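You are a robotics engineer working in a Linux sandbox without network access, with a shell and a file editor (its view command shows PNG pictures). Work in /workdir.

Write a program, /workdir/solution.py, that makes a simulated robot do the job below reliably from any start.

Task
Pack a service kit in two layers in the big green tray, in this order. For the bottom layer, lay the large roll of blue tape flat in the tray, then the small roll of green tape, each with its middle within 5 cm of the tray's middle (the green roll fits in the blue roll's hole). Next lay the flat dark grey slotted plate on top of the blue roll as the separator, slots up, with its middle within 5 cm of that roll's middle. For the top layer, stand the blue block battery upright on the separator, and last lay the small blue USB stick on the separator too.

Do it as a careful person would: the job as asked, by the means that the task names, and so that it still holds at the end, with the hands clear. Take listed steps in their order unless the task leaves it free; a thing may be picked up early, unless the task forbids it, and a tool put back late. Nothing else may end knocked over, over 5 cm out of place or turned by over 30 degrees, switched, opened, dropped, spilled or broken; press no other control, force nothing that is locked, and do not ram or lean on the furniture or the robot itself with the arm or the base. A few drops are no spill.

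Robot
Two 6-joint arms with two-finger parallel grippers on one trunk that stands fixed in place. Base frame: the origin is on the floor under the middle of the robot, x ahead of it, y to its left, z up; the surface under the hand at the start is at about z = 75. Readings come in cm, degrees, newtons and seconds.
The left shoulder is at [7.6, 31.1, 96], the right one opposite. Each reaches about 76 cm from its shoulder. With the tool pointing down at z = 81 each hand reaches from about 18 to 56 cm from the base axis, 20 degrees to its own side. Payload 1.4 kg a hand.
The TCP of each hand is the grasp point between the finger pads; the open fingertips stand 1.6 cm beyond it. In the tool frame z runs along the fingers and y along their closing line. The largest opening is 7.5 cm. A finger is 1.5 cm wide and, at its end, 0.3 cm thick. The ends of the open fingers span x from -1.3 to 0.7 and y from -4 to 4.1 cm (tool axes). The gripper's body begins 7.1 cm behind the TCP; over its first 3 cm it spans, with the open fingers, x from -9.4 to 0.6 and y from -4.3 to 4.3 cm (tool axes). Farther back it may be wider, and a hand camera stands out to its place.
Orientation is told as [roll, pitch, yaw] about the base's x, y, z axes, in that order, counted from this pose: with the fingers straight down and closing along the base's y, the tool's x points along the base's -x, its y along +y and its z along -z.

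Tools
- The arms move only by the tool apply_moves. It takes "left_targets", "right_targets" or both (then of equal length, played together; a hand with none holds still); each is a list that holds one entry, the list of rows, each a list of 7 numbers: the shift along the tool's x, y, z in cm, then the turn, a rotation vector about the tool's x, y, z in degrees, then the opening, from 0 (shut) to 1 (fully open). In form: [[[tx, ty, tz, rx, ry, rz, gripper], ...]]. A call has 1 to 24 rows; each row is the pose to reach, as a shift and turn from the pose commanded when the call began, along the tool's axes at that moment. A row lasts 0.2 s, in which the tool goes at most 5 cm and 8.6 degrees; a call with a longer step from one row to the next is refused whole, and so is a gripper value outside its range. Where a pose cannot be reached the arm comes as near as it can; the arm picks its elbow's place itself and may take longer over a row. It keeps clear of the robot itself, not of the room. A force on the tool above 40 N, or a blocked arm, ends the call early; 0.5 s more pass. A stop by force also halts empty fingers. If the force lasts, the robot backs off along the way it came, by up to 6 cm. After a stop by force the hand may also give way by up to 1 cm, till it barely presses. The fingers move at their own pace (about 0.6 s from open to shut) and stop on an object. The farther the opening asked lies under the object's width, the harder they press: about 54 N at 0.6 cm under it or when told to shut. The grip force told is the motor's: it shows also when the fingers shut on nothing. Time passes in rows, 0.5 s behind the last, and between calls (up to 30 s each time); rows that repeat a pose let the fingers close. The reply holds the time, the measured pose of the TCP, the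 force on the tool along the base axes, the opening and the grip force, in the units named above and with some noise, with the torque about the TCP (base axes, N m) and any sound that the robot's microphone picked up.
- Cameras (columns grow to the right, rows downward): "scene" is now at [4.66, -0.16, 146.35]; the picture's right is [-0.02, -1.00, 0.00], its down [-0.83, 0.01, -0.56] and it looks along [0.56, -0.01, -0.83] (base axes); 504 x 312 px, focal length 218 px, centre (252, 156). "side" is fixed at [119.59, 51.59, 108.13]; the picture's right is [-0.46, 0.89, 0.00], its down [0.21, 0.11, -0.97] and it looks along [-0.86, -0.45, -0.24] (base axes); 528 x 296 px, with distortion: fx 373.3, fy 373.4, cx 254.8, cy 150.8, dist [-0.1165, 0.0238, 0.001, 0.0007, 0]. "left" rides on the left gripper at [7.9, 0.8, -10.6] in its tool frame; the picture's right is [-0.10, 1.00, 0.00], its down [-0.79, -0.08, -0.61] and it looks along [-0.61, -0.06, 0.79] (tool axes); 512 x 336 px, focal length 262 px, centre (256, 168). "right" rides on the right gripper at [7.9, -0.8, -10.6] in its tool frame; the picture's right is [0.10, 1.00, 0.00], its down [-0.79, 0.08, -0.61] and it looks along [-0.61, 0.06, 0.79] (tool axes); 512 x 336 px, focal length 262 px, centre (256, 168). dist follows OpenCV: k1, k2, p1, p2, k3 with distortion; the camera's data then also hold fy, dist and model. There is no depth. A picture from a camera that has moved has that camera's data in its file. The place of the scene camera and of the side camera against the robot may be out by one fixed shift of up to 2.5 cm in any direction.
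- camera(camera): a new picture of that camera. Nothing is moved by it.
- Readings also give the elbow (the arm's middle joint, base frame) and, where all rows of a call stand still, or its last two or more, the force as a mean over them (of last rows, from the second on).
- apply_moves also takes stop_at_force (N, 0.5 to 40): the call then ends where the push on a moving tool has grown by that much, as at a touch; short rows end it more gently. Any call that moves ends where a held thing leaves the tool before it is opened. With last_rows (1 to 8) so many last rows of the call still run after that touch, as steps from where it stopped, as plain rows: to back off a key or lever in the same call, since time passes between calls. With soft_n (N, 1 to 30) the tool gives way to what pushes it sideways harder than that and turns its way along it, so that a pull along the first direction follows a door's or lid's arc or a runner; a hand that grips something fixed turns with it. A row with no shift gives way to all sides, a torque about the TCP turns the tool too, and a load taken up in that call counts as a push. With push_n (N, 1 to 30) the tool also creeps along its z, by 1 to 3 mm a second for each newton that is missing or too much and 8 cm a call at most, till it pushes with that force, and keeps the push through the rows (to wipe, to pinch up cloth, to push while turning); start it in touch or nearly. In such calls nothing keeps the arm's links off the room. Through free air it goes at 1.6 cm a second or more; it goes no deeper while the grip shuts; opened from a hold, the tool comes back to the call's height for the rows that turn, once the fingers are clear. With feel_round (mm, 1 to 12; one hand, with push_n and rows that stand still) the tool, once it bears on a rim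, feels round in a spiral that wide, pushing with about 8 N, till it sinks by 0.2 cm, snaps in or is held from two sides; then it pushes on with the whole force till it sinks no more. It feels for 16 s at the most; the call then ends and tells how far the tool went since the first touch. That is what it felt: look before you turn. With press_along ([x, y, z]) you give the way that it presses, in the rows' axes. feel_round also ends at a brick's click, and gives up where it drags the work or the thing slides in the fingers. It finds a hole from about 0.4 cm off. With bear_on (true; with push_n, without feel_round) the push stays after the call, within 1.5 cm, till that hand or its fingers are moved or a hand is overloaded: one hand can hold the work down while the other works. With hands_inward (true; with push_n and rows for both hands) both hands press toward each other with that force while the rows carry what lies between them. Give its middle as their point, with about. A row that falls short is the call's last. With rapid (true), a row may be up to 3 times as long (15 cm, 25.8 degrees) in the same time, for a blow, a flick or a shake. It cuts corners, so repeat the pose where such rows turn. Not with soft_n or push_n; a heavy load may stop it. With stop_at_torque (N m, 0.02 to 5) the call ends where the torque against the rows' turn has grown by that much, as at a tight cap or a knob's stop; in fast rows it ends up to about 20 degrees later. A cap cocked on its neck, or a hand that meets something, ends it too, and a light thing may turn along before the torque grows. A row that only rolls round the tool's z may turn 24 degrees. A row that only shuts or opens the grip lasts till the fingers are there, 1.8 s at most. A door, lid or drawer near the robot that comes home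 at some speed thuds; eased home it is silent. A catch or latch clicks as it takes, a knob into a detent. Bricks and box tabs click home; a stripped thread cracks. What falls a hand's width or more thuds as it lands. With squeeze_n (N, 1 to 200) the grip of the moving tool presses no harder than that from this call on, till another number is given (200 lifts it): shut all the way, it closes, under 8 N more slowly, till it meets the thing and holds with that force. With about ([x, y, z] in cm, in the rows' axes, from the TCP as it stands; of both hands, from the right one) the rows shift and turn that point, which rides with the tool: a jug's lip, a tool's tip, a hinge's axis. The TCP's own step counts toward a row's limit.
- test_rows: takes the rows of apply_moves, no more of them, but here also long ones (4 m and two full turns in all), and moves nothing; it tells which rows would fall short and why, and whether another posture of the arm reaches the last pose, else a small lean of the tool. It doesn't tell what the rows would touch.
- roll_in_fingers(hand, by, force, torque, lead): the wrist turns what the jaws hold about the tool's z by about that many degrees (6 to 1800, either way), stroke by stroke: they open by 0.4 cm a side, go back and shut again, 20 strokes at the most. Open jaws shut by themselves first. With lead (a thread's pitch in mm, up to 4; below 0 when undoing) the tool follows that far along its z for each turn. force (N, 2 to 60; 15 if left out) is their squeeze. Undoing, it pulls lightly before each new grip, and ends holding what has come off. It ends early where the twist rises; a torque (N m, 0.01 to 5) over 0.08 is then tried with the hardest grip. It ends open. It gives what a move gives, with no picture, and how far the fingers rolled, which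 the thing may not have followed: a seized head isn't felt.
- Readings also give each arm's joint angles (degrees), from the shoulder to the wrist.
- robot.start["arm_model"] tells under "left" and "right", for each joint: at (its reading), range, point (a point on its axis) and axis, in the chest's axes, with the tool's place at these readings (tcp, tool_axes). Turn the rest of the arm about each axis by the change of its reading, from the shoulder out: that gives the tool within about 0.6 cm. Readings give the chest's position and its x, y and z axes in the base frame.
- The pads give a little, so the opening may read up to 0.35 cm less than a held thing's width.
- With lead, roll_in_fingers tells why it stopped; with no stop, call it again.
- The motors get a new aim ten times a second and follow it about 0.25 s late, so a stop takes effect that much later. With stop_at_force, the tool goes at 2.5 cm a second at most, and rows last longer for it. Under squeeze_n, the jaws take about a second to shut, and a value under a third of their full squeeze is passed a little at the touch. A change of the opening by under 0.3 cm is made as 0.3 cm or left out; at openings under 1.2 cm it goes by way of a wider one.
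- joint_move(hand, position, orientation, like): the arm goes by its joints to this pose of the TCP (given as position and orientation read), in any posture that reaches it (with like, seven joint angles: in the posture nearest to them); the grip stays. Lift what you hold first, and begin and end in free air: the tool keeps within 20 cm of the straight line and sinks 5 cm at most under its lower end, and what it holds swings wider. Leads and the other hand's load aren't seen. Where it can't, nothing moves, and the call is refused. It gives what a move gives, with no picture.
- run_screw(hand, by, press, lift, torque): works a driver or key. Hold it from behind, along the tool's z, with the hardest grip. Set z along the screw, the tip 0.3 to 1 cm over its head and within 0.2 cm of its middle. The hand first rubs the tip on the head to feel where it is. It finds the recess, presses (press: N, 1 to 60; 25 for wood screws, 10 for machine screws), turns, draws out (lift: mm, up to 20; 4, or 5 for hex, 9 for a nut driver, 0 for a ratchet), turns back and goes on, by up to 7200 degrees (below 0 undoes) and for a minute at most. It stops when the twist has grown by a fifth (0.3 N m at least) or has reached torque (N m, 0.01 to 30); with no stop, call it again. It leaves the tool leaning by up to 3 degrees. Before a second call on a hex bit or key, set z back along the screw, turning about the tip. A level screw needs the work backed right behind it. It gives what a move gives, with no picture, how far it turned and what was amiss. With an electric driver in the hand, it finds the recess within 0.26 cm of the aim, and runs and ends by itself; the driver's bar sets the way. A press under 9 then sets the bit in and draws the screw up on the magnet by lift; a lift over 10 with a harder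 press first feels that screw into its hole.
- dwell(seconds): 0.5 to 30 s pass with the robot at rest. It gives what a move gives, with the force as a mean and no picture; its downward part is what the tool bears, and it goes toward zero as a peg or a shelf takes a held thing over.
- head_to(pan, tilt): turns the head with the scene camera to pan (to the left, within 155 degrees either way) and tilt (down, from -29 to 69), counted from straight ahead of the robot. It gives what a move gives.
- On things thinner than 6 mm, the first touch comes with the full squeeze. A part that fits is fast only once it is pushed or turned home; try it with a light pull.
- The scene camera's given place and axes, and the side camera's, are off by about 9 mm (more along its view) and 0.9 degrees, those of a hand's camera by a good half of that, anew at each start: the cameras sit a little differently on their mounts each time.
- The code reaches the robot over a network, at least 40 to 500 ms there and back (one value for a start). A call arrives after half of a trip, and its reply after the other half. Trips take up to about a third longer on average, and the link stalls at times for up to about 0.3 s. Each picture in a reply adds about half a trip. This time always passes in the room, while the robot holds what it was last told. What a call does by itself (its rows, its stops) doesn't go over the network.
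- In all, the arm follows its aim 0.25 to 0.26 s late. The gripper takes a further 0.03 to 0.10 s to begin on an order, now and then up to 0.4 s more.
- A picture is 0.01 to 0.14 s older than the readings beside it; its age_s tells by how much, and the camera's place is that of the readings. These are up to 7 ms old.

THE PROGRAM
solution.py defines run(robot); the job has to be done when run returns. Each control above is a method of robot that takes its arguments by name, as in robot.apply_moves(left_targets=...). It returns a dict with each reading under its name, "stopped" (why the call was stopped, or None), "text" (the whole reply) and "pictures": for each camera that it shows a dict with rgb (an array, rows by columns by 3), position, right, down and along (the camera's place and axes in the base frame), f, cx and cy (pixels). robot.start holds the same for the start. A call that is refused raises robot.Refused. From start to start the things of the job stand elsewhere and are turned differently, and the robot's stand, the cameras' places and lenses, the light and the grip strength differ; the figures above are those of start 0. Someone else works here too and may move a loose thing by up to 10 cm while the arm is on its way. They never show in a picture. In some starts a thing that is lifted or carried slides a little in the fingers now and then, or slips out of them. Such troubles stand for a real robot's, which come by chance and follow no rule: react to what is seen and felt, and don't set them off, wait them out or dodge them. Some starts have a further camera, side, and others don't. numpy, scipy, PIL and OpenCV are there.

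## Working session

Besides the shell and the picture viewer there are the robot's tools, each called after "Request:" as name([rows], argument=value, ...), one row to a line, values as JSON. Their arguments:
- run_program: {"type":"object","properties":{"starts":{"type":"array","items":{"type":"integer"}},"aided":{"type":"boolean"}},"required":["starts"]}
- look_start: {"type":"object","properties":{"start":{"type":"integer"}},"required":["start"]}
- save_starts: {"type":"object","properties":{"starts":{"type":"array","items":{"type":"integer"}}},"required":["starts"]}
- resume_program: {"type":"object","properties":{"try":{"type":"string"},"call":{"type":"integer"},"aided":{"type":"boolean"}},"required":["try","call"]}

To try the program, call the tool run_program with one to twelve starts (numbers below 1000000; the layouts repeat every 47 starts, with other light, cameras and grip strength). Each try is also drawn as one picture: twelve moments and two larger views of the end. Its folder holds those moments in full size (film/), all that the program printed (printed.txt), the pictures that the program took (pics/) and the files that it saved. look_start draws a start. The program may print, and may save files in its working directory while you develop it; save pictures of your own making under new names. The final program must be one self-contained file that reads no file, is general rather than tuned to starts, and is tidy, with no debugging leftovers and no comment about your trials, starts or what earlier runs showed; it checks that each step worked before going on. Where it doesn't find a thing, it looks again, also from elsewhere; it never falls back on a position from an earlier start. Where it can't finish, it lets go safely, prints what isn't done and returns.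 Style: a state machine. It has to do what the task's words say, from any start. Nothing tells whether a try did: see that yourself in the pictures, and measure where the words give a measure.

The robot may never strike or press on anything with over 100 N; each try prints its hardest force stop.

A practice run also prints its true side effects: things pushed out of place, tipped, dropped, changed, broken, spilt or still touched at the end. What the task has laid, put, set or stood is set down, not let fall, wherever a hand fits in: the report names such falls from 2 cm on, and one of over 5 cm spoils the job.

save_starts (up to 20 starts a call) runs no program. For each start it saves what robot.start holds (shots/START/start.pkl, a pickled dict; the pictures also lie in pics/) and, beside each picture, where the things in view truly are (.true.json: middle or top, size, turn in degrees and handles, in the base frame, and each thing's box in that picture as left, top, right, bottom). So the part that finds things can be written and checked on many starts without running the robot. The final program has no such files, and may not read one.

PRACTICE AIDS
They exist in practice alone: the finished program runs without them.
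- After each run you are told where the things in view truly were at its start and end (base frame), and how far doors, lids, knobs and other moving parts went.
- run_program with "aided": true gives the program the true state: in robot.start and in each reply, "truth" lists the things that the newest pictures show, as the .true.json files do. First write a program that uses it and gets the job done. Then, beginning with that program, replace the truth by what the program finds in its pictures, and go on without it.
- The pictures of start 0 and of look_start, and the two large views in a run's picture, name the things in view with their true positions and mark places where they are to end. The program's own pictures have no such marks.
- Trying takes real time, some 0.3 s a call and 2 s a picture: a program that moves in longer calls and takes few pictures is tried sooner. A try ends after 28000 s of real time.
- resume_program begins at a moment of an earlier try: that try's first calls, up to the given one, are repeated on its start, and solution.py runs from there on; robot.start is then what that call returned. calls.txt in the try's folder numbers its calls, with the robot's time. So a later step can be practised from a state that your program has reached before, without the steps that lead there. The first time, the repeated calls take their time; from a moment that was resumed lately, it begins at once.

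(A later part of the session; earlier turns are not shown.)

```bash
cd /workdir && cat build.sh && wc -l src/* && cat src/a_geometry.py src/b_vision.py
```

```text
#!/bin/bash
cd /workdir
if [ "$1" = final ]; then cat src/[a-y]_*.py > solution.py; else cat src/[a-z]_*.py $1 > solution.py; fi
python3 -c "import solution" && wc -l solution.py
  172 src/a_geometry.py
  177 src/b_vision.py
  341 src/c_shapes.py
  288 src/d_search.py
  201 src/e_arm.py
  135 src/f_plan.py
  301 src/g_job.py
   76 src/z_dev.py
 1691 total
"""Pack a service kit in two layers in the green tray.

Every thing is found roughly by its colour and then measured by fitting its edges in a hand
camera's picture. A planner picks the grip and the way by the arm's reach and by what stands
around. A state machine takes each thing through find, inspect, grasp, carry, set down and verify.
Lengths are in cm and angles in degrees; a pose is a 4 x 4 matrix.
"""
from copy import copy
from dataclasses import dataclass, field, replace
from enum import Enum, auto
from itertools import product, takewhile

import cv2
import numpy as np
from scipy.linalg import block_diag
from scipy.spatial.transform import Rotation

# ------------------------------------------------------------------------------------ geometry

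X, Y, Z = np.eye(3)
BENCH = 75.0
DOWN = np.diag([-1.0, 1.0, -1.0, 1.0])


def turn(axis, degrees):
    """Pose (or stack of poses) that turns about an axis through the origin."""
    vector = np.radians(degrees)[..., None] * np.asarray(axis, float)
    result = np.tile(np.eye(4), vector.shape[:-1] + (1, 1))
    result[..., :3, :3] = Rotation.from_rotvec(vector).as_matrix()
    return result


def shift(x=0.0, y=0.0, z=0.0):
    """Pose (or stack of poses) that only shifts."""
    vector = np.stack(np.broadcast_arrays(x, y, z), -1)
    result = np.tile(np.eye(4), vector.shape[:-1] + (1, 1))
    result[..., :3, 3] = vector
    return result


def inverse(pose):
    return np.linalg.inv(pose)


def apply(pose, points):
    """Points (n x 3) carried by a pose or by each of a stack of poses."""
    return np.asarray(points, float) @ np.swapaxes(pose[..., :3, :3], -1, -2) + pose[..., None, :3, 3]


def nudge(change, pivot):
    """Pose that turns by change[:3] (a rotation vector) about a pivot, then shifts by change[3:]."""
    return shift(*(pivot + change[3:])) @ turn(change[:3], 1.0) @ shift(*-pivot)


def difference(start, end):
    """Rotation vector and shift, in the outer frame's axes, that lead from one pose to another."""
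    rotation = Rotation.from_matrix(end[:3, :3] @ start[:3, :3].T).as_rotvec(degrees=True)
    return np.r_[rotation, end[:3, 3] - start[:3, 3]]


def length(vectors):
    return np.linalg.norm(vectors, axis=-1)


def unit(vectors):
    return vectors / np.maximum(length(vectors), 1e-9)[..., None]


def bearing(vectors):
    return np.degrees(np.arctan2(vectors[..., 1], vectors[..., 0]))


def wrap(degrees, period=360.0):
    return (degrees + period / 2) % period - period / 2


def tilt(pose):
    """Angle between the pose's z and the vertical."""
    return np.degrees(np.arccos(np.clip(pose[..., 2, 2], -1, 1)))


def upright_axis(pose):
    """The one of a pose's own axes, with its sign, that points up the most."""
    axis = np.eye(3)[abs(pose[2, :3]).argmax()]
    return axis * np.sign(axis @ pose[2, :3])


def levelled(pose):
    """A pose turned so that its most upright axis is vertical."""
    rotation, _ = Rotation.align_vectors([Z], [pose[:3, :3] @ upright_axis(pose)])
    return nudge(np.r_[rotation.as_rotvec(degrees=True), 0, 0, 0], pose[:3, 3]) @ pose


def apart(first, second):
    """Level distance between two poses."""
    return length(first[..., :2, 3] - second[..., :2, 3])


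def grid(*ranges):
    """All combinations of some ranges, as one array for each range."""
    return np.array(np.meshgrid(*ranges, indexing="ij"), float).reshape(len(ranges), -1)


def box_points(half, counts=(2, 2, 2)):
    return grid(*(np.linspace(-size, size, count) for size, count in zip(half, counts))).T


def box_frame(half, counts):
    """Points along the edges of a box."""
    points = box_points(half, counts)
    return points[np.isclose(abs(points), half).sum(1) > 1]


def circle(count):
    return turn(Z, np.arange(count) * 360 / count)[:, :3, 0]


def outside(excess):
    """Signed distance from a box, given how far points lie beyond its faces along each axis."""
    return length(np.maximum(excess, 0)) + np.minimum(excess.max(-1), 0)


def hand_pose(heading, lean):
    """Tool orientation with a level closing line whose fingers lean from down towards a heading."""
    return turn(Z, heading) @ turn(-Y, lean) @ DOWN


# ---------------------------------------------------------------------------------- kinematics

MIRROR = {"left": -1.0, "right": 1.0}
ARM_BASE = {"left": np.array([6.0, 30.0, 96.0]), "right": np.array([6.0, -30.0, 96.0])}
JOINT_RANGE = np.array([[-100, 75], [-88, 118], [2, 160], [-88, 88], [2, 178], [-118, 118]])
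SHOULDER_OFFSET, UPPER_ARM, FOREARM, ELBOW_OFFSET = 2.0, 26.4, 25.22, 13.76
WRIST_LINK, HAND_LINK, FINGER_OFFSET = 7.39, 16.64, 4.4


def joints_for(side, tools):
    """Joint angles for tool poses, and the reach that is left over (below 0: out of reach)."""
    mirror = MIRROR[side]
    x, y, z, place = (tools[..., :3, k] for k in range(4))
    wrist = place - HAND_LINK * z - FINGER_OFFSET * x - ARM_BASE[side]
    outward = unit(wrist * [1, 1, 0])
    pitch = np.arctan2((z * outward).sum(-1), z[..., 2]) % (2 * np.pi)
    far = (wrist * outward).sum(-1) - SHOULDER_OFFSET - WRIST_LINK * np.sin(pitch)
    high = wrist[..., 2] - WRIST_LINK * np.cos(pitch)
    cosine = (far ** 2 + high ** 2 - UPPER_ARM ** 2 - FOREARM ** 2) / (2 * UPPER_ARM * FOREARM)
    bend = np.arccos(np.clip(cosine, -1, 1))
    shoulder = np.arctan2(far, high) - np.arctan2(FOREARM * np.sin(bend), UPPER_ARM + FOREARM * np.cos(bend))
    elbow = bend + np.radians(ELBOW_OFFSET)
    hinge = np.sin(pitch)[..., None] * Z - np.cos(pitch)[..., None] * outward
    sideways = np.arcsin(np.clip((z * np.cross(Z, outward)).sum(-1), -1, 1))
    roll = np.arctan2((hinge * y).sum(-1), -(hinge * x).sum(-1))
    angles = [mirror * np.radians(bearing(wrist)), shoulder, elbow, pitch - shoulder - elbow,
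              np.pi / 2 - mirror * sideways, mirror * roll]
    return np.degrees(np.stack(angles, -1)), UPPER_ARM + FOREARM - np.hypot(far, high)


def tool_at(side, joints):
    """Tool poses for joint angles."""
    mirror = MIRROR[side]
    base, shoulder, elbow, pitch, sideways, roll = np.moveaxis(joints, -1, 0)
    return (shift(*ARM_BASE[side]) @ turn(Z, mirror * base) @ shift(x=SHOULDER_OFFSET)
            @ turn(Y, shoulder) @ shift(z=UPPER_ARM) @ turn(Y, elbow - ELBOW_OFFSET) @ shift(z=FOREARM)
            @ turn(Y, pitch + ELBOW_OFFSET) @ shift(z=WRIST_LINK) @ turn(X, mirror * (sideways - 90))
            @ turn(Z, mirror * roll) @ shift(FINGER_OFFSET, 0, HAND_LINK))


def jacobian(side, tool):
    """Turn and shift of the tool for one degree of each joint."""
    joints = joints_for(side, tool)[0]
    start = tool_at(side, joints)
    return 10 * np.array([difference(start, moved) for moved in tool_at(side, joints + 0.1 * np.eye(6))]).T


# -------------------------------------------------------------------------------- edge fitting

BRIGHT = np.array([0.3, 0.5, 0.2])
RED = np.array([1.0, 0.0, 0.0])
BLUISH = np.array([0.0, -1.0, 1.0])
YELLOWISH = np.array([0.5, 0.5, -1.0])
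GREENISH = np.array([-0.7, 1.0, 0.0])
REACHES = np.array([28, 20, 14, 10, 7, 5, 3, 3, 2])  # how many pixels away an edge is sought, round by round


class Calibration:
    """What is known of the errors in a camera's told pose: their values and covariance."""

    def __init__(self, spread, drift=0.0):
        self.errors = np.zeros(len(spread))
        self.doubt = np.diag(np.square(spread))
        self.drift = np.eye(len(spread)) * np.square(drift)


class View:
    """A picture with its camera's pose. The effect maps calibration errors to a nudge of it."""

    def __init__(self, picture, camera, calibration, effect=np.eye(6), pivot=None):
        self.rgb = np.array(picture["rgb"], np.float32)
        self.focal = picture["f"]
        self.centre = np.array([picture["cx"], picture["cy"]]) - 0.5
        self.clear = np.ones(self.rgb.shape[:2], np.uint8)
        self.camera, self.calibration, self.effect = camera, calibration, effect
        self.pivot = camera[:3, 3] if pivot is None else pivot
        self.doubt = calibration.doubt + calibration.drift

    def copy(self):
        view = copy(self)
        view.clear = self.clear.copy()
        return view

    def depth(self, points):
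        return (points - self.camera[:3, 3]) @ self.camera[:3, 2]

    def project(self, points):
        local = (points - self.camera[:3, 3]) @ self.camera[:3, :3]
        pixels = local[..., :2] / np.maximum(local[..., 2:], 1e-3) * self.focal + self.centre
        return np.clip(pixels, -2e4, 2e4)

    def colours(self, points):
        """The picture's colours at a stack of sets of points."""
        return sample(self.rgb, self.project(points))

    def covered(self, points, border=2):
        """The pixels that the hull of some points covers."""
        mask, pixels = np.zeros_like(self.clear), self.project(points[self.depth(points) > 0.5])
        if len(pixels):
            hull = cv2.convexHull(pixels.round().astype(np.int32))
            cv2.polylines(cv2.fillConvexPoly(mask, hull, 1), [hull], True, 1, 2 * border)
        return mask > 0

    def hide(self, points, border=2):
        self.clear[self.covered(points, border)] = 0

    def learn(self, result):
        """Take over what a trusted fit tells about the camera."""
        self.camera = result.camera
        self.calibration.errors += result.errors
        self.calibration.doubt = self.doubt = result.doubt


def sample(image, pixels, way=cv2.INTER_LINEAR):
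    return cv2.remap(image, np.float32(pixels), None, way)


def edge(points, along, across, colour, width=0.0):
    """Edge samples. Without a width the colour steps up towards across; with one it is a stripe."""
    columns = [np.broadcast_to(part, points.shape) for part in (points, along, across, colour)]
    return np.hstack(columns + [np.full((len(points), 1), width)])


def straight_edge(start, end, across, colour, width=0.0, spacing=0.8):
    start, end = np.asarray(start, float), np.asarray(end, float)
    count = max(2, int(length(end - start) / spacing + 0.3))
    points = start + (end - start) * ((np.arange(count) + 0.5) / count)[:, None]
    return edge(points, unit(end - start), across, colour, width)


def match_edges(view, edges, pose, reach):
    """Search across each edge sample for its place in the picture.

    Gives for the samples in view: their places, how their pixel offsets grow with a shift of the
    place, the offsets found and whether anything was found.
    """
    points = apply(pose, edges[:, :3])
    pixels = view.project(points)
    along = unit(view.project(points + 0.01 * edges[:, 3:6] @ pose[:3, :3].T) - pixels)
    normal = along[:, ::-1] * [1, -1]
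    slope = np.stack([((view.project(points + 0.01 * axis) - pixels) * normal).sum(1) for axis in (X, Y, Z)], 1) * 100
    scale = (slope * (edges[:, 6:9] @ pose[:3, :3].T)).sum(1)
    normal, slope = normal * np.sign(scale)[:, None], slope * np.sign(scale)[:, None]
    ends = pixels[:, None] + np.array([-2.0, 0.0, 2.0])[:, None] * normal[:, None]
    seen = sample(view.clear, ends, cv2.INTER_NEAREST).all(1) & (view.depth(points) > 2)

    half = np.clip(np.round(abs(scale) * edges[:, 12]), 1, 12).astype(int)[:, None]
    stripe = edges[:, 12:13] > 0
    flank, span = 3, int(2 * reach) + 1
    steps = (np.arange(-span - 16, span + 16) + 0.5) / 2
    lines = pixels[:, None] + steps[:, None] * normal[:, None]
    colours = sum(sample(view.rgb, lines + k * along[:, None]) for k in (-1.2, 0, 1.2)) / 3
    total = np.pad((colours * edges[:, None, 9:12]).sum(2).cumsum(1), ((0, 0), (1, 0)))
    middle = np.tile(np.arange(16, 2 * span + 17), (len(edges), 1))

    def mean(first, last):
        sums = np.take_along_axis(total, middle + last, 1) - np.take_along_axis(total, middle + first, 1)
        return sums / (last - first)

    before, inside, after = mean(-half - flank, -half), mean(-half, half), mean(half, half + flank)
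    response = np.where(stripe, inside - (before + after) / 2, mean(0, flank) - mean(-flank, 0))
    response /= colours.mean((1, 2))[:, None] + 10
    open_line = cv2.erode(sample(view.clear, lines, cv2.INTER_NEAREST), np.ones((1, 7), np.uint8))
    usable = (~stripe | (inside > np.maximum(before, after))) & (np.take_along_axis(open_line, middle, 1) > 0)
    left, peak, right = response[:, :-2], response[:, 1:-1], response[:, 2:]
    offsets = np.arange(1 - span, span) / 2
    merit = peak * ((peak >= left) & (peak > right) & usable[:, 1:-1]) * np.exp(-0.7 * (offsets / reach) ** 2)
    best = np.arange(len(edges)), merit.argmax(1)
    curve = np.maximum(2 * peak[best] - left[best] - right[best], 1e-9)
    offset = offsets[best[1]] + np.clip((right[best] - left[best]) / curve, -1, 1) / 4
    return points[seen], slope[seen], offset[seen], (merit[best] > 0.03)[seen]


@dataclass
class Fit:
    """A shape's pose as a picture shows it, and what follows from it for the camera."""
    pose: np.ndarray
    support: float  # share of the edges in view that lie where they should
    seen: float  # share of the edges that are in view
    camera: np.ndarray
    errors: np.ndarray
    doubt: np.ndarray


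@dataclass(frozen=True)
class Standard:
    """The least that a fit has to show. Its merit counts the colours as well as the edges."""
    support: float
    seen: float
    merit: float


STRICT = Standard(support=0.75, seen=0.75, merit=1.1)
LENIENT = Standard(support=0.65, seen=0.3, merit=0.65)
IN_HAND = Standard(support=0.65, seen=0.15, merit=0.6)


def fit(view, shape, guess, spread, calibrate=True):
    """Fit a shape, and with calibrate also the camera, to the edges in the picture.

    The spread holds the expected errors of the guess: turn and shift along the outer frame's axes.
    """
    count = len(view.doubt)
    prior = block_diag(inverse(view.doubt), np.diag(np.maximum(spread, 1e-3) ** -2.0))
    trial, pose, change = copy(view), guess, np.zeros(count + 6)
    widest = max(10, 1.2 * shape.step * view.focal / view.depth(guess[:3, 3]))
    for reach in REACHES[REACHES <= widest]:
        edges = shape.edges((inverse(pose) @ trial.camera)[:3, 3], reach <= 3)
        points, slope, offset, found = match_edges(trial, edges, pose, reach)
        by_camera, by_shape = (np.c_[np.radians(np.cross(points - pivot, slope)), slope]
                               for pivot in (view.pivot, pose[:3, 3]))
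        rows = np.c_[-by_camera @ view.effect * calibrate, by_shape]
        step = np.zeros(len(change))
        for tolerance in np.geomspace(reach, max(0.7, reach / 5), 5):
            weighted = rows.T * found * 0.7 / (1 + ((offset - rows @ step) / tolerance) ** 2)
            doubt = inverse(weighted @ rows + prior)
            step = doubt @ (weighted @ offset - prior @ change)
        change += step
        trial.camera = nudge(view.effect @ change[:count], view.pivot) @ view.camera
        pose = nudge(change[count:], guess[:3, 3]) @ guess
    support = (found & (abs(offset) < 1 + 0.05 * length(slope))).sum() / max(len(points), 8)
    return Fit(pose, support, len(points) / len(edges), trial.camera, change[:count], doubt[:count, :count])
```

```bash
cd /workdir && cat src/c_shapes.py src/d_search.py
```

```text
# -------------------------------------------------------------------------------------- shapes

FULL_OPENING, FINGERTIP = 7.5, 1.48
# One finger in the tool frame, y counted outwards from its pad.
FINGER_FRONT = np.array([[0.7, 0.2, 1.35], [0.7, 0.72, -1.4], [0.7, 2.37, -5.3], [0.6, 2.6, -6.6]])
FINGER_BACK = np.array([[0.55, 0.0, 1.48], [-0.68, 0.0, 1.48], [-4.42, 0.1, -3.3], [-8.0, 0.1, -6.6]])
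FINGER_APEX, FINGER_WEDGE = np.array([0.7, 0.0, 3.25]), 38.0
GRIPPER_BODY = np.vstack([box_frame([5, 4.5, 1.5], (8, 7, 2)) - 8.6 * Z]
                         + [3.6 * circle(6) - behind * Z for behind in np.arange(11.5, 18, 1.5)]) - FINGER_OFFSET * X
LEANS = np.r_[-35:40:5, 40:66:2.5]


def finger_points(outline, opening, sign):
    return (outline + np.asarray(opening)[..., None, None] * Y / 2) * [1, sign, 1]


def pinch(point, heading, lean, depth):
    """Tool poses whose wedge-shaped fingers are centred on a point and end some depth below it."""
    angle = np.radians(lean)
    to_apex = depth + 1.77 * np.cos(angle) + np.minimum(1.38 * np.sin(angle), 0)
    ahead = to_apex * np.tan(np.radians(np.clip([lean, lean - FINGER_WEDGE], -55, 55))).mean(0)
    return shift(*point) @ turn(Z, heading) @ shift(ahead, 0, -to_apex) @ hand_pose(0, lean) @ shift(*-FINGER_APEX)


@dataclass
class Grips:
    """Ways to grip a thing; indexing gives one of them."""
    approach: np.ndarray  # the tool in the thing's frame before the fingers close
    hold: np.ndarray  # and once they have squared the thing up
    width: np.ndarray
    opening: np.ndarray
    depth: np.ndarray
    cost: np.ndarray

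    def __getitem__(self, index):
        return Grips(*(values[index] if np.ndim(values) else values for values in vars(self).values()))


class Fingers:
    """The outline of the open fingers, by which a hand camera's place on its mount is measured."""
    step = 1.5

    def __init__(self, opening):
        self.opening = opening

    def edges(self, eye, fine):
        parts = []
        for sign in (-1, 1):
            front, back = (finger_points(line, self.opening, sign) for line in (FINGER_FRONT, FINGER_BACK))
            for k, spacing in enumerate((0.15, 0.4)):
                parts.append(straight_edge(front[k], front[k + 1], sign * Y, BRIGHT, spacing=spacing))
                parts.append(straight_edge(back[k], back[k + 1], Z - X, BRIGHT, spacing=spacing))
        return np.vstack(parts)


def ramp(values, zero, one):
    return np.clip((values - zero) / (one - zero), 0, 1)


def hues(rgb):
    """Logarithms of red and of blue against green."""
    red, green, blue = np.moveaxis(np.log(rgb + 8), -1, 0)
    return red - green, blue - green


class Shape:
    """A thing's form, about its middle.

    A shape has: half (half its size), probes (points that show its colour), hull (points of its
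    outline), solid (points over which a fingertip can press), evidence(rgb) (how well each pixel
    has its colour), edges(eye, fine) and grips(pose).
    """
    yaws = np.zeros(1)  # the turns and the step at which it is searched for
    step = 0.5
    attitudes = np.eye(4)[None]  # the ways it can rest, the right one first
    stopovers = attitudes  # the ways it may be set down to be gripped anew
    large = True  # whether the head's camera can measure it, and other things can lie on it
    thin = False  # whether the fingertips have to feel their way down beside it
    standard = LENIENT  # what a fit needs to be believed
    berth = 0.0  # how much farther the hand keeps from it, since it topples easily
    release = 1.6  # how far the fingers open to let it go

    def resting(self, attitude, yaw):
        """Its pose on a level surface through the origin."""
        return shift(z=abs(attitude[2, :3]) @ self.half) @ turn(Z, yaw) @ attitude

    def distance(self, points):
        return outside(abs(points) - self.half)

    def top(self, points):
        """Height of the surface that it offers under each point."""
        return np.where(self.distance(points * [1, 1, 0]) < 0, self.half[2], -np.inf)

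    def looks_right(self, view, pose):
        """Whether what shows inside its outline may be the thing itself."""
        return True

    def likenesses(self, pose):
        """The poses in which it has the same outline."""
        return pose @ turn(Z, np.array([0, 180]))

    def right_way_round(self, view, pose):
        return pose


class Tray(Shape):
    half = np.array([20.35, 15.35, 3.5])
    wall, floor, opening = 0.7, -3.1, 5.0
    yaws, step = np.arange(0.0, 180, 6), 2.0
    probes = np.clip(1.5 * circle(30), -1, 1) * [16, 11, 0] + Z * floor
    hull = box_points(half)

    def distance(self, points):
        beyond = (abs(points[..., :2]) - self.half[:2]).max(-1)
        return outside(np.stack([np.maximum(beyond, -beyond - self.wall), abs(points[..., 2]) - self.half[2]], -1))

    def top(self, points):
        return np.where((abs(points[..., :2]) < self.half[:2] - self.wall).all(-1), self.floor, -np.inf)

    def walls_between(self, first, second):
        """Points of each wall that has two points on its different sides."""
        walls = [(sign * out, out @ self.half - self.wall / 2) for out, sign in product((X, Y), (-1, 1))]
        return [box_points(self.half - abs(out) * far, (12, 12, 4)) + out * far
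                for out, far in walls if (first @ out > far) != (second @ out > far)]

    def evidence(self, rgb):
        green = rgb[..., 1] - rgb[..., 0]
        return ramp(green / np.median(np.append(green[green > 30], 30)), 0.85, 1.4)

    def edges(self, eye, fine):
        parts = []
        for (out, along), sign in product(((X, Y), (Y, X)), (-1, 1)):
            middle, reach = (sign * out + Z) * self.half, along * (self.half - 1.5)
            parts.append(straight_edge(middle - reach, middle + reach, -sign * out, GREENISH, spacing=1.2))
            if sign * out @ (middle - eye) > 4:
                middle = middle - sign * out * self.wall - 0.1 * Z
                parts.append(straight_edge(middle - reach, middle + reach, sign * out, BRIGHT, spacing=1.2))
        return np.vstack(parts)

    def grips(self, pose):
        """By one of its walls."""
        side, along, facing, lean = grid((0, 90, 180, 270), np.linspace(-0.8, 0.8, 7), (-90, 90), LEANS[::2])
        rim = (turn(Z, side) @ shift(1, along, 1))[:, :3, 3] * (self.half - (X + Y) * self.wall / 2)
        tools = pinch(rim.T, side + facing, lean, 2.0)
        return Grips(tools, tools, self.wall, self.opening, 2.0, abs(lean - 15) / 20)


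def blue_evidence(rgb):
    return ramp(hues(rgb)[1], 0.08, 0.28)


def is_green(rgb):
    return (hues(rgb)[0] < -0.2) & (blue_evidence(rgb) < 0.5)


def white_balance(picture):
    """Gains for red, green and blue that undo a camera's warm or cold cast, judged by the green bench."""
    rgb = np.float32(picture["rgb"])
    red, blue = hues(rgb[is_green(rgb)])
    warmth = np.clip(np.median(np.append(red - blue + 0.32, 0)), -0.2, 0.2)
    return np.exp([-warmth / 2, 0, warmth / 2])


def lime_evidence(rgb):
    red, blue = hues(rgb)
    return ramp(red - blue, -0.27, -0.12) * ramp(red, -0.15, -0.3) * ramp(blue, -0.15, -0.3)


class Roll(Shape):
    """A roll of tape on a pale core. Of one that is sunk in another only the top shows."""
    core = 0.3
    attitudes = turn(np.vstack([0 * Z, 35 * circle(8), 65 * circle(8)]), 1.0)

    def __init__(self, radius, hole, height, colour, evidence, sunk=False):
        self.radius, self.hole, self.colour, self.evidence, self.sunk = radius, hole, colour, evidence, sunk
        self.half = np.array([radius, radius, height / 2])
        self.wall, self.midwall, self.release = radius - hole, (radius + hole) / 2, 0.42 * hole
        self.probes = self.solid = circle(16) * (self.midwall + self.core / 2) + Z * self.half
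        self.hull = np.vstack([circle(16) * radius + sign * Z * self.half for sign in (-1, 1)])

    def distance(self, points):
        across = abs(length(points[..., :2]) - self.midwall) - self.wall / 2
        return outside(np.stack([across, abs(points[..., 2]) - self.half[2]], -1))

    def likenesses(self, pose):
        return pose @ turn(Z, np.arange(360))

    def edges(self, eye, fine):
        out = circle(48)
        along, top = np.cross(Z, out), Z * self.half
        side_shows = (out @ eye > self.radius) & (not self.sunk)
        outline = out * (self.radius - 0.03) + np.where(side_shows[:, None], -top, top)
        return np.vstack([edge(out * (self.hole + self.core / 2) + top, along, out, RED, self.core),
                          edge(outline, along, -out, self.colour)])

    def grips(self, pose):
        """By the wall, with one finger in the hole."""
        heading, sign, lean = grid(np.arange(0, 360, 15), (-1, 1), LEANS)
        depth = 2 * self.half[2] - 0.7
        tools = turn(Z, heading) @ pinch((0, sign * self.midwall, self.half[2]), 0, lean, depth)
        return Grips(tools, tools, self.wall, self.wall + min(self.hole - 0.1, 2.6), depth, abs(lean - 15) / 20)


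class Plate(Shape):
    """The separator: a thin base with pairs of ribs along its x, each pair with a slot between."""
    half = np.array([6.03, 11.28, 0.5])
    base, rib_half, slot = -0.25, 0.65, 0.27
    ribs = 3.5 * (np.arange(6) - 2.5)
    yaws, step = np.arange(0.0, 180, 7.5), 1.2
    attitudes = np.array([np.eye(4), turn(X, 22), turn(X, -22), turn(Y, 40), turn(Y, -40)])
    probes = solid = box_points([5, 10, 0], (4, 7, 1))
    hull = box_points(half, (4, 7, 2))
    thin = True

    def evidence(self, rgb):
        red, blue = hues(rgb)
        return ramp(abs(red), 0.3, 0.18) * ramp(abs(blue), 0.25, 0.16) * ramp(rgb[..., 1], 185, 150)

    def blocks(self, eye, points):
        """Whether the lines of sight through some points meet the plate."""
        heights = np.linspace(-self.half[2], self.half[2], 13)[:, None]
        x, y, z = np.moveaxis(eye + (points - eye) * ((heights - eye[2]) / (points[:, 2] - eye[2]))[..., None], -1, 0)
        in_rib = abs(y[..., None] - self.ribs).min(-1) < self.rib_half
        return ((abs(x) < self.half[0]) & (abs(y) < self.half[1]) & (in_rib | (z <= self.base))).any(0)

    def edges(self, eye, fine):
        wide, long, top = self.half
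        outline, inner = [], []
        for sign in (-1, 1):
            side, end = X * sign * wide, Y * sign * long
            for level in (Z * (0.05 - top), Z * self.base):
                outline.append(straight_edge(end + level - side, end + level + side, sign * Y, GREENISH))
                outline.append(straight_edge(side + level - end, side + level + end, sign * X, GREENISH, spacing=0.45))
            for rib in self.ribs:
                first, last = (side + [0, rib + way * self.rib_half, top] for way in (-1, 1))
                outline.append(straight_edge(first, last, sign * X, GREENISH, spacing=0.45))
                facing = np.sign(eye[1] - rib)
                corner = last if facing > 0 else first
                outline.append(straight_edge(corner, corner - Z * 0.6, sign * X, GREENISH))
        for rib in self.ribs if fine else ():
            facing = np.sign(eye[1] - rib) * (abs(eye[1] - rib) > 0.5 * eye[2])
            middle = np.array([0, rib + facing * self.rib_half, top])
            look = (-facing * Y, BRIGHT) if facing else (Y, -BRIGHT, self.slot)
            inner.append(straight_edge(middle - wide * X, middle + wide * X, *look))
        outline = np.vstack(outline)
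        return np.vstack([outline[~self.blocks(eye, outline[:, :3] + 0.12 * outline[:, 6:9])]] + inner)

    def grips(self, pose):
        """Across the two middle pairs of ribs."""
        heading, lean = grid((0, 180), LEANS)
        tools = pinch((0, 0, self.half[2]), heading, lean, 0.7)
        return Grips(tools, tools, 4.8, 6.7, 0.7, abs(lean) / 10)


class Block(Shape):
    """A blue body with rounded edges and with metal parts at one end."""
    yaws, step = np.arange(0.0, 180, 20), 0.4
    large = False
    standard = STRICT

    def __init__(self):
        self.middle = self.body - self.half
        self.evidence = blue_evidence
        self.probes = box_points(self.body - 0.35, (3, 3, 3)) + self.middle
        self.hull = box_points(self.body) + self.middle
        self.solid = self.middle[None]

    def likenesses(self, pose):
        return pose @ shift(*self.middle) @ turn([0 * Z, Z, X, Y], 180) @ shift(*-self.middle)

    def edges(self, eye, fine):
        parts = []
        for k, first, second in product(range(3), (-1, 1), (-1, 1)):
            along, one, other = np.roll(np.eye(3), k, 0) * [[1], [first], [second]]
            inner = self.body - self.rounding
            middle = self.middle + (one + other) * inner
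            if (one @ (eye - middle) > 0) != (other @ (eye - middle) > 0):
                out = unit(np.cross(along, eye - middle))
                out *= np.sign(out @ (one + other))
                middle = middle + self.rounding * out
                parts.append(straight_edge(middle - along * inner, middle + along * inner, -out, BLUISH, spacing=0.25))
        return np.vstack(parts)

    def grips(self, pose):
        """Across two upright faces, if need be off the middle or askew, so that closing turns it square."""
        rest = SQUARE_TURNS[(SQUARE_TURNS[:, 2, :3] @ pose[2, :3]).argmax()]
        half = abs(rest[:3, :3]) @ self.half
        heading, skew, lean, play, off = grid((0, 90, 180, 270), np.arange(-48, 49, 12), LEANS, (1.3, 2.6), (-1, 0, 1))
        across, along = (np.where(heading % 180, half[k], half[1 - k]) for k in (0, 1))
        opening = 2 * (across * np.cos(np.radians(skew)) + along * np.sin(np.radians(abs(skew)))) + play
        depth = 2 * half[2] if self.thin else min(2 * half[2] - 0.4, 2.8)
        ahead = turn(Z, heading)[:, :3, 0]
        points = Z * half + ahead * (off + ahead @ rest[:3, :3] @ self.middle)[:, None]
        approach, hold = (inverse(rest) @ pinch(points.T, way, lean, depth) for way in (heading + skew, heading))
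        limit = 0.7 * np.degrees(np.arctan2(along, across))
        cost = abs(lean - 15) / 20 + 2.5 * (skew / limit) ** 2 + (play < 2) + 0.4 * across + 0.7 * abs(off)
        grips = Grips(approach, hold, 2 * across, np.minimum(opening, FULL_OPENING), depth, cost)
        return grips[(abs(skew) < limit) & (abs(off) < along - 0.7)]


class Battery(Block):
    half, body, rounding = np.array([1.3, 0.85, 2.4]), np.array([1.3, 0.85, 2.28]), 0.18
    attitudes = stopovers = np.array([np.eye(4), turn(X, 90), turn(X, 90) @ turn(Z, 90)])
    berth = 1.2

    def right_way_round(self, view, pose):
        """The end that faces the camera is plain unless it has the terminals, which also glint from the side."""
        poses = self.likenesses(pose)[::2]
        end = box_points([0.9, 0.4, 0], (7, 3, 1)) + self.middle + Z * self.body
        facing = unit((inverse(poses) @ view.camera)[:, :3, 3] - end.mean(0))[:, 2]
        if facing.max() > 0.3:
            blue = view.colours(apply(poses, end))[facing.argmax()] @ BLUISH
            return poses[facing.argmax() if blue.std() > 0.22 * blue.mean() else facing.argmin()]
< truncated lines 316-368 >
...self.view, self.shape
        scores = np.zeros(len(poses))
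        likely = pick_pixels(self.evidence, view.project(apply(poses, shape.probes[1::4]))).mean(1) > 0.32
        poses, rays = poses[likely], circle(24)[:, :2]
        hull = view.project(apply(poses, shape.hull))
        middle = hull.mean(1, keepdims=True)
        extent = ((hull - middle) @ rays.T).max(1)
        margin = 1 + shape.step * view.focal / view.depth(poses[:, None, :3, 3])
        around = np.hstack([middle + (extent + times * margin)[..., None] * rays for times in (1, 2)])
        inside = view.project(apply(poses, shape.probes))
        scores[likely] = pick_pixels(self.evidence, inside).mean(1) - pick_pixels(self.evidence, around).mean(1)
        return scores

    def best(self, stacks, count, spacing, by_turn):
        """The best of some stacks of poses, leaving out those that are much like a better one."""
        poses = np.concatenate([stack[self.scores(stack) > 0.15] for stack in stacks])
        poses, guesses = poses[np.argsort(-self.scores(poses))], []
        while len(poses) and len(guesses) < count:
            guesses.append(poses[0])
            turned = abs((poses[0, :3, :3] * poses[:, :3, :3]).sum(1)).min(1) < 0.9
            poses = poses[(apart(poses, poses[0]) > spacing) | (turned & by_turn)]
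        return guesses


def best_fit(view, shape, trials, standard, calibrate):
    """The most convincing fit, or None. A trial is a guess, its spread and a handicap."""
    colour, best, best_merit = ColourMatch(view, shape), None, standard.merit
    for guess, spread, handicap in trials:
        result = fit(view, shape, guess, spread, calibrate)
        surprise = result.errors @ inverse(view.doubt) @ result.errors
        apparent = view.camera @ inverse(result.camera) @ result.pose
        merit = result.support + colour.scores(apparent[None])[0] / 2 - surprise / 100 - handicap
        sound = result.support > standard.support and result.seen > standard.seen
        possible = apply(result.pose, shape.hull)[:, 2].min() > BENCH - 0.7 and shape.looks_right(view, apparent)
        if merit > best_merit and sound and possible:
            best, best_merit = result, merit
    return best


@dataclass(eq=False)
class Thing:
    name: str
    shape: Shape
    base: "Thing" = None  # the thing by which its place is set
    pose: np.ndarray = None  # None while it isn't known
    handled: bool = False  # once it was gripped it may lie any way up
    set_down: bool = False  # whether it was set down with care where it is now, and in its turn
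    packed: bool = False
    attempts: int = 0
    tried: list = field(default_factory=list)  # the tool poses with which it was to be gripped

    def __eq__(self, other):
        """A copy with another pose still is the same thing."""
        return isinstance(other, Thing) and self.name == other.name

    def corners(self, margin=0.0):
        return apply(self.pose, box_points(self.shape.half + margin))

    def distance(self, points):
        return self.shape.distance(apply(inverse(self.pose), points))


class Bench:
    """The things of the job, where they are and where they belong."""

    def __init__(self):
        self.tray = Thing("green tray", TRAY)
        self.blue = Thing("blue roll", BLUE_ROLL, self.tray)
        self.green = Thing("green roll", GREEN_ROLL, self.blue)
        self.plate = Thing("slotted plate", PLATE, self.blue)
        self.battery = Thing("battery", BATTERY, self.plate)
        self.stick = Thing("USB stick", STICK, self.plate)
        self.kit = [self.blue, self.green, self.plate, self.battery, self.stick]
        self.overview = self.strange = None

    def known(self, *but):
        return [thing for thing in [self.tray] + self.kit if thing.pose is not None and thing not in but]

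    @property
    def safe_height(self):
        tops = [thing.corners()[:, 2].max() for thing in self.known()]
        return max(tops + [BENCH + 2 * TRAY.half[2]]) + 2.5

    def distance(self, points, *but):
        """How far points are from the known things and the robot's stand."""
        distances = [thing.distance(points) - thing.shape.berth for thing in self.known(*but)]
        return np.min(distances + [outside(abs(points - ROBOT_BEAM[0]) - ROBOT_BEAM[1])], 0)

    def under(self, thing):
        """The things that lie lower than one."""
        bottom = thing.corners()[:, 2].min()
        return [other for other in self.known(thing) if other.corners()[:, 2].max() < bottom + 0.8]

    def floor(self, thing, spots):
        """The height on which a thing would rest at some spots."""
        points = spots[:, None] + 0.7 * thing.shape.half[:2].min() * circle(8)
        tops = [other.pose[2, 3] + other.shape.top(apply(inverse(other.pose), points)).max(1)
                for other in takewhile(lambda lower: lower != thing, [self.tray] + self.kit)
                if other.shape.large and (other.packed or other is self.tray)]
        return np.max(tops + [np.full(len(spots), BENCH)], 0)

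    def below(self, thing, pose):
        """A pose levelled and moved straight down to where the thing would rest."""
        pose = levelled(pose)
        return shift(z=self.floor(thing, pose[None, :3, 3])[0] - apply(pose, thing.shape.hull)[:, 2].min()) @ pose

    def hidden(self, thing, poses, eyes):
        """The share of a thing that other things hide, for some poses of it or some points of view."""
        corners = apply(poses, thing.shape.hull[::len(thing.shape.hull) // 8]) + 0.2 * Z
        sight = corners + np.arange(0.5, 12, 0.5)[:, None, None, None] * unit(eyes[..., None, :] - corners)
        return (self.distance(sight, thing) < 0).any(0).mean(1)

    def in_sight(self, view, thing, poses):
        """Whether a thing would be plain to see at each of some poses."""
        pixels = view.project(apply(poses, box_points(thing.shape.half + 2 * (X + Y))))
        framed = pick_pixels(np.pad(view.clear, 1), pixels + 1).all(1)
        return framed & (self.hidden(thing, poses, view.camera[:3, 3]) == 0)

    def note_clutter(self, view):
        """Remember where the head's view shows something other than the bench and known things."""
        self.overview = view.copy()
        self.overview.clear &= cv2.dilate(np.uint8(~is_green(view.rgb)), np.ones((3, 3), np.uint8))
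        for thing in self.known():
            self.overview.hide(thing.corners())

    def in_clutter(self, points):
        """Whether points may lie in some other thing that stands on the bench."""
        view, feet = self.overview, points * [1, 1, 0] + BENCH * Z
        inside = [pick_pixels(view.clear, view.project(part)) > 0 for part in (points - 0.5 * Z, feet)]
        return np.all(inside, 0) & (points[..., 2] < BENCH + 6)

    def lattice(self, thing, spot, radius, step):
        """Points around a pose and not far from an arm on which a thing may rest."""
        steps = np.arange(-radius, radius, step)
        spots = spot[:3, 3] * [1, 1, 0] + grid(steps, steps, [BENCH]).T
        spots = spots[(spots[:, 0] > 15) & (np.min([length(spots - base) for base in ARM_BASE.values()], 0) < 78)]
        spots[:, 2] = self.floor(thing, spots)
        return spots

    def guesses(self, view, thing, spot, radius, count, spacing=3, by_turn=True):
        """Likely resting poses of a thing around a pose, by its colour."""
        shape = thing.shape
        spots = self.lattice(thing, spot, radius, max(shape.step, radius / 100))
        turns = [shape.resting(attitude, yaw)
                 for attitude in shape.attitudes[:None if thing.handled else 1] for yaw in shape.yaws]
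        moves = shift(*spots.T) - np.eye(4)
        return ColourMatch(view, shape).best((moves + way for way in turns), count, spacing, by_turn)

    def spots(self, view, thing):
        """Where to look for a thing: where it was, where its colour shows, where it would be hidden, anywhere."""
        likely = [] if thing.pose is None else [thing.pose]
        last_seen = (likely + [self.tray.pose])[0]
        likely += self.guesses(self.mask(view, thing), thing, *WORK_AREA, count=5, spacing=7, by_turn=False)
        points = self.lattice(thing, *WORK_AREA, step=4)
        on_bench = pick_pixels(is_green(view.rgb), view.project(points))
        rest = shift(*points[np.where(points[:, 2] > BENCH, thing.handled, on_bench)].T) @ shift(z=thing.shape.half[2])
        return np.array(likely + list(rest[np.argsort(apart(rest, last_seen) + 30 * self.in_sight(view, thing, rest))]))

    def search(self, view, thing, spot, radius, standard, count=6):
        """The pose of a thing at or around some pose, or None. The view learns from it."""
        sunk = thing == self.green and self.blue.packed and apart(spot, self.blue.pose) < 3
        shape, masked = SUNK_GREEN_ROLL if sunk else thing.shape, self.mask(view, thing)
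        guesses = self.guesses(masked, thing, spot, radius, count) + [self.below(thing, spot)]
        trials = [(guess, RESTING, 0.08 * (abs(guess[2, :3] @ spot[2, :3]) < 0.95)
                   + 0.12 * (thing.packed and apart(guess, spot) > 0.1)) for guess in guesses]
        if thing.handled:
            trials += [(guess, TUMBLED, handicap + 0.12) for guess, _, handicap in trials + [(spot, None, 0)]]
        found = best_fit(masked, shape, trials, standard, calibrate=True)
        if not found:
            return None
        view.learn(found)
        poses = shape.likenesses(found.pose)
        return poses[(poses[:, :3, :3] * spot[:3, :3]).sum((1, 2)).argmax()]

    def locate(self, view, thing, spot, radius, count=6):
        """Look for a thing at and around a pose. Where it is found, its pose is taken over."""
        pose = self.search(view, thing, spot, radius, thing.shape.standard, count)
        if pose is not None:
            thing.pose = thing.shape.right_way_round(view, pose)
        return pose is not None

    def confirm(self, view, thing):
        """Measure a thing again by as much of it as is in view. Tells whether it has stayed put."""
        before = thing.pose
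        self.hide_walls(view, before)
        pose = self.search(view, thing, before, 2.5, LENIENT)
        if pose is None:
            return fit(view, thing.shape, before, np.zeros(6), calibrate=False).seen < LENIENT.seen + 0.1
        thing.pose = thing.shape.right_way_round(view, pose) if thing.handled else pose
        change = difference(before, thing.pose)
        return length(change[:3]) < 15 and length(change[3:]) < 1.8

    def hide_walls(self, view, pose):
        """Take those walls of the tray out of a view that stand between the camera and a pose."""
        for wall in TRAY.walls_between(*apply(inverse(self.tray.pose), [view.camera[:3, 3], pose[:3, 3]])):
            view.hide(apply(self.tray.pose, wall), 4)

    def mask(self, view, thing):
        """The view without what shows of packed things that this one might be mistaken for."""
        view = view.copy()
        for other in self.known(thing):
            if other.packed and not other.shape.large:
                view.hide(other.corners(0.3))
        if self.plate.packed and not thing.shape.large:
            view.clear[view.covered(apply(self.blue.pose, BLUE_ROLL.hull)) & ~view.covered(self.plate.corners())] = 0
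        return view

    def places(self, thing):
        """Poses in which a thing may be packed, and the cost of each."""
        base, rise = thing.base.pose, thing.base.shape.half[2] + thing.shape.half[2]
        spins = turn(Z, np.arange(0, 360, 15))
        if thing == self.blue:
            towards = (ARM_BASE["right"] - base[:3, 3]) * [1, 1, 0]
            nearer = shift(*unit(towards) * np.clip(length(towards) - 50, 0, 2.5))
            return nearer @ base @ shift(z=TRAY.floor + BLUE_ROLL.half[2]) @ spins, 0.0
        if thing == self.green:
            return base @ shift(z=GREEN_ROLL.half[2] - BLUE_ROLL.half[2]) @ spins, 0.0
        if thing == self.plate:
            poses = base @ shift(z=rise) @ turn(Z, np.arange(0, 360, 7.5))
            room = TRAY.distance(apply(inverse(self.tray.pose) @ poses, PLATE.hull)).min(1)
            askew = wrap(bearing(poses[:, :3, 0]) - bearing(base[:3, 3] - ARM_BASE["right"]), 180)
            return poses, np.where(room > 1.2, np.maximum(2.5 - room, 0) ** 2 + abs(askew) / 20, np.inf)
        if thing == self.battery:
            x, y, yaw = grid((-3, -1.5, 0, 1.5, 3), PLATE.ribs[2:4], np.arange(0, 360, 30))
            poses = base @ shift(x, y, rise) @ turn(Z, yaw)
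            farther = length(poses[:, :3, 3] - ARM_BASE["right"]) - length(base[:3, 3] - ARM_BASE["right"])
            costs = 1 - 0.3 * farther + abs(wrap(yaw, 90)) / 100
        else:
            x, y, yaw = grid((-2.5, 0, 2.5), 1.75 * np.arange(-3, 4), np.arange(0, 360, 22.5))
            poses = base @ shift(x, y, rise) @ turn(Z, yaw) @ shift(*-STICK.middle)
            crossing, on_rib = abs(wrap(yaw, 180)), y % 3.5 > 1
            costs = np.where(np.where(on_rib, crossing == 0, crossing > 40), 0.8 * ramp(crossing, 70, 0), np.inf)
        room = self.distance(apply(poses, box_points(thing.shape.half, (6, 2, 2))), thing, *self.kit[:3]).min(1)
        costs += 2 * np.maximum(apart(poses, self.blue.pose) - 3.5, 0)
        free = (room > 0) & np.isfinite(costs)
        return poses[free], costs[free]

    def blocked(self, thing, points, margin):
        """Whether something else is near any point, for each of some sets of points."""
        return ((self.distance(points, thing) < margin) | self.in_clutter(points)).any(-1)

    def spare_places(self, arm, thing, attitude):
        """Poses on free parts of the bench where a thing is easy to grip anew, and the cost of each."""
        way, far, yaw = grid(np.arange(-40, 41, 10), (28, 34, 40), np.arange(0, 360, 30))
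        spots = shift(*arm.base[:2], BENCH) @ turn(Z, way) @ shift(x=far)
        around = apply(spots, box_points((X + Y) * (thing.shape.half.max() + 2), (7, 7, 1)) + Z)
        free = ~self.blocked(thing, around, 1) & (self.floor(thing, spots[:, :3, 3]) == BENCH)
        costs = abs(wrap(yaw, 180)) / 30 + abs(far - 36) / 20 + abs(way) / 100
        return (spots @ thing.shape.resting(attitude, yaw))[free], costs[free]

    def in_place(self, thing):
        """Whether a thing lies as the job asks, with some room for error."""
        if not thing.set_down or tilt(thing.pose) > 8:
            return False
        x, y, z = (inverse(thing.base.pose) @ thing.pose)[:3, 3]
        if thing in (self.blue, self.green):
            low = thing.pose[2, 3] - thing.shape.half[2] < BENCH + 1
            return low and apart(thing.pose, self.tray.pose) < 4.5 and (thing == self.blue or np.hypot(x, y) < 1.3)
        on_top = abs(z - thing.shape.half[2] - thing.base.shape.half[2]) < 0.9
        if thing == self.plate:
            return on_top and np.hypot(x, y) < 3.5
        return on_top and abs(x) < 5 and abs(y) < 8
```

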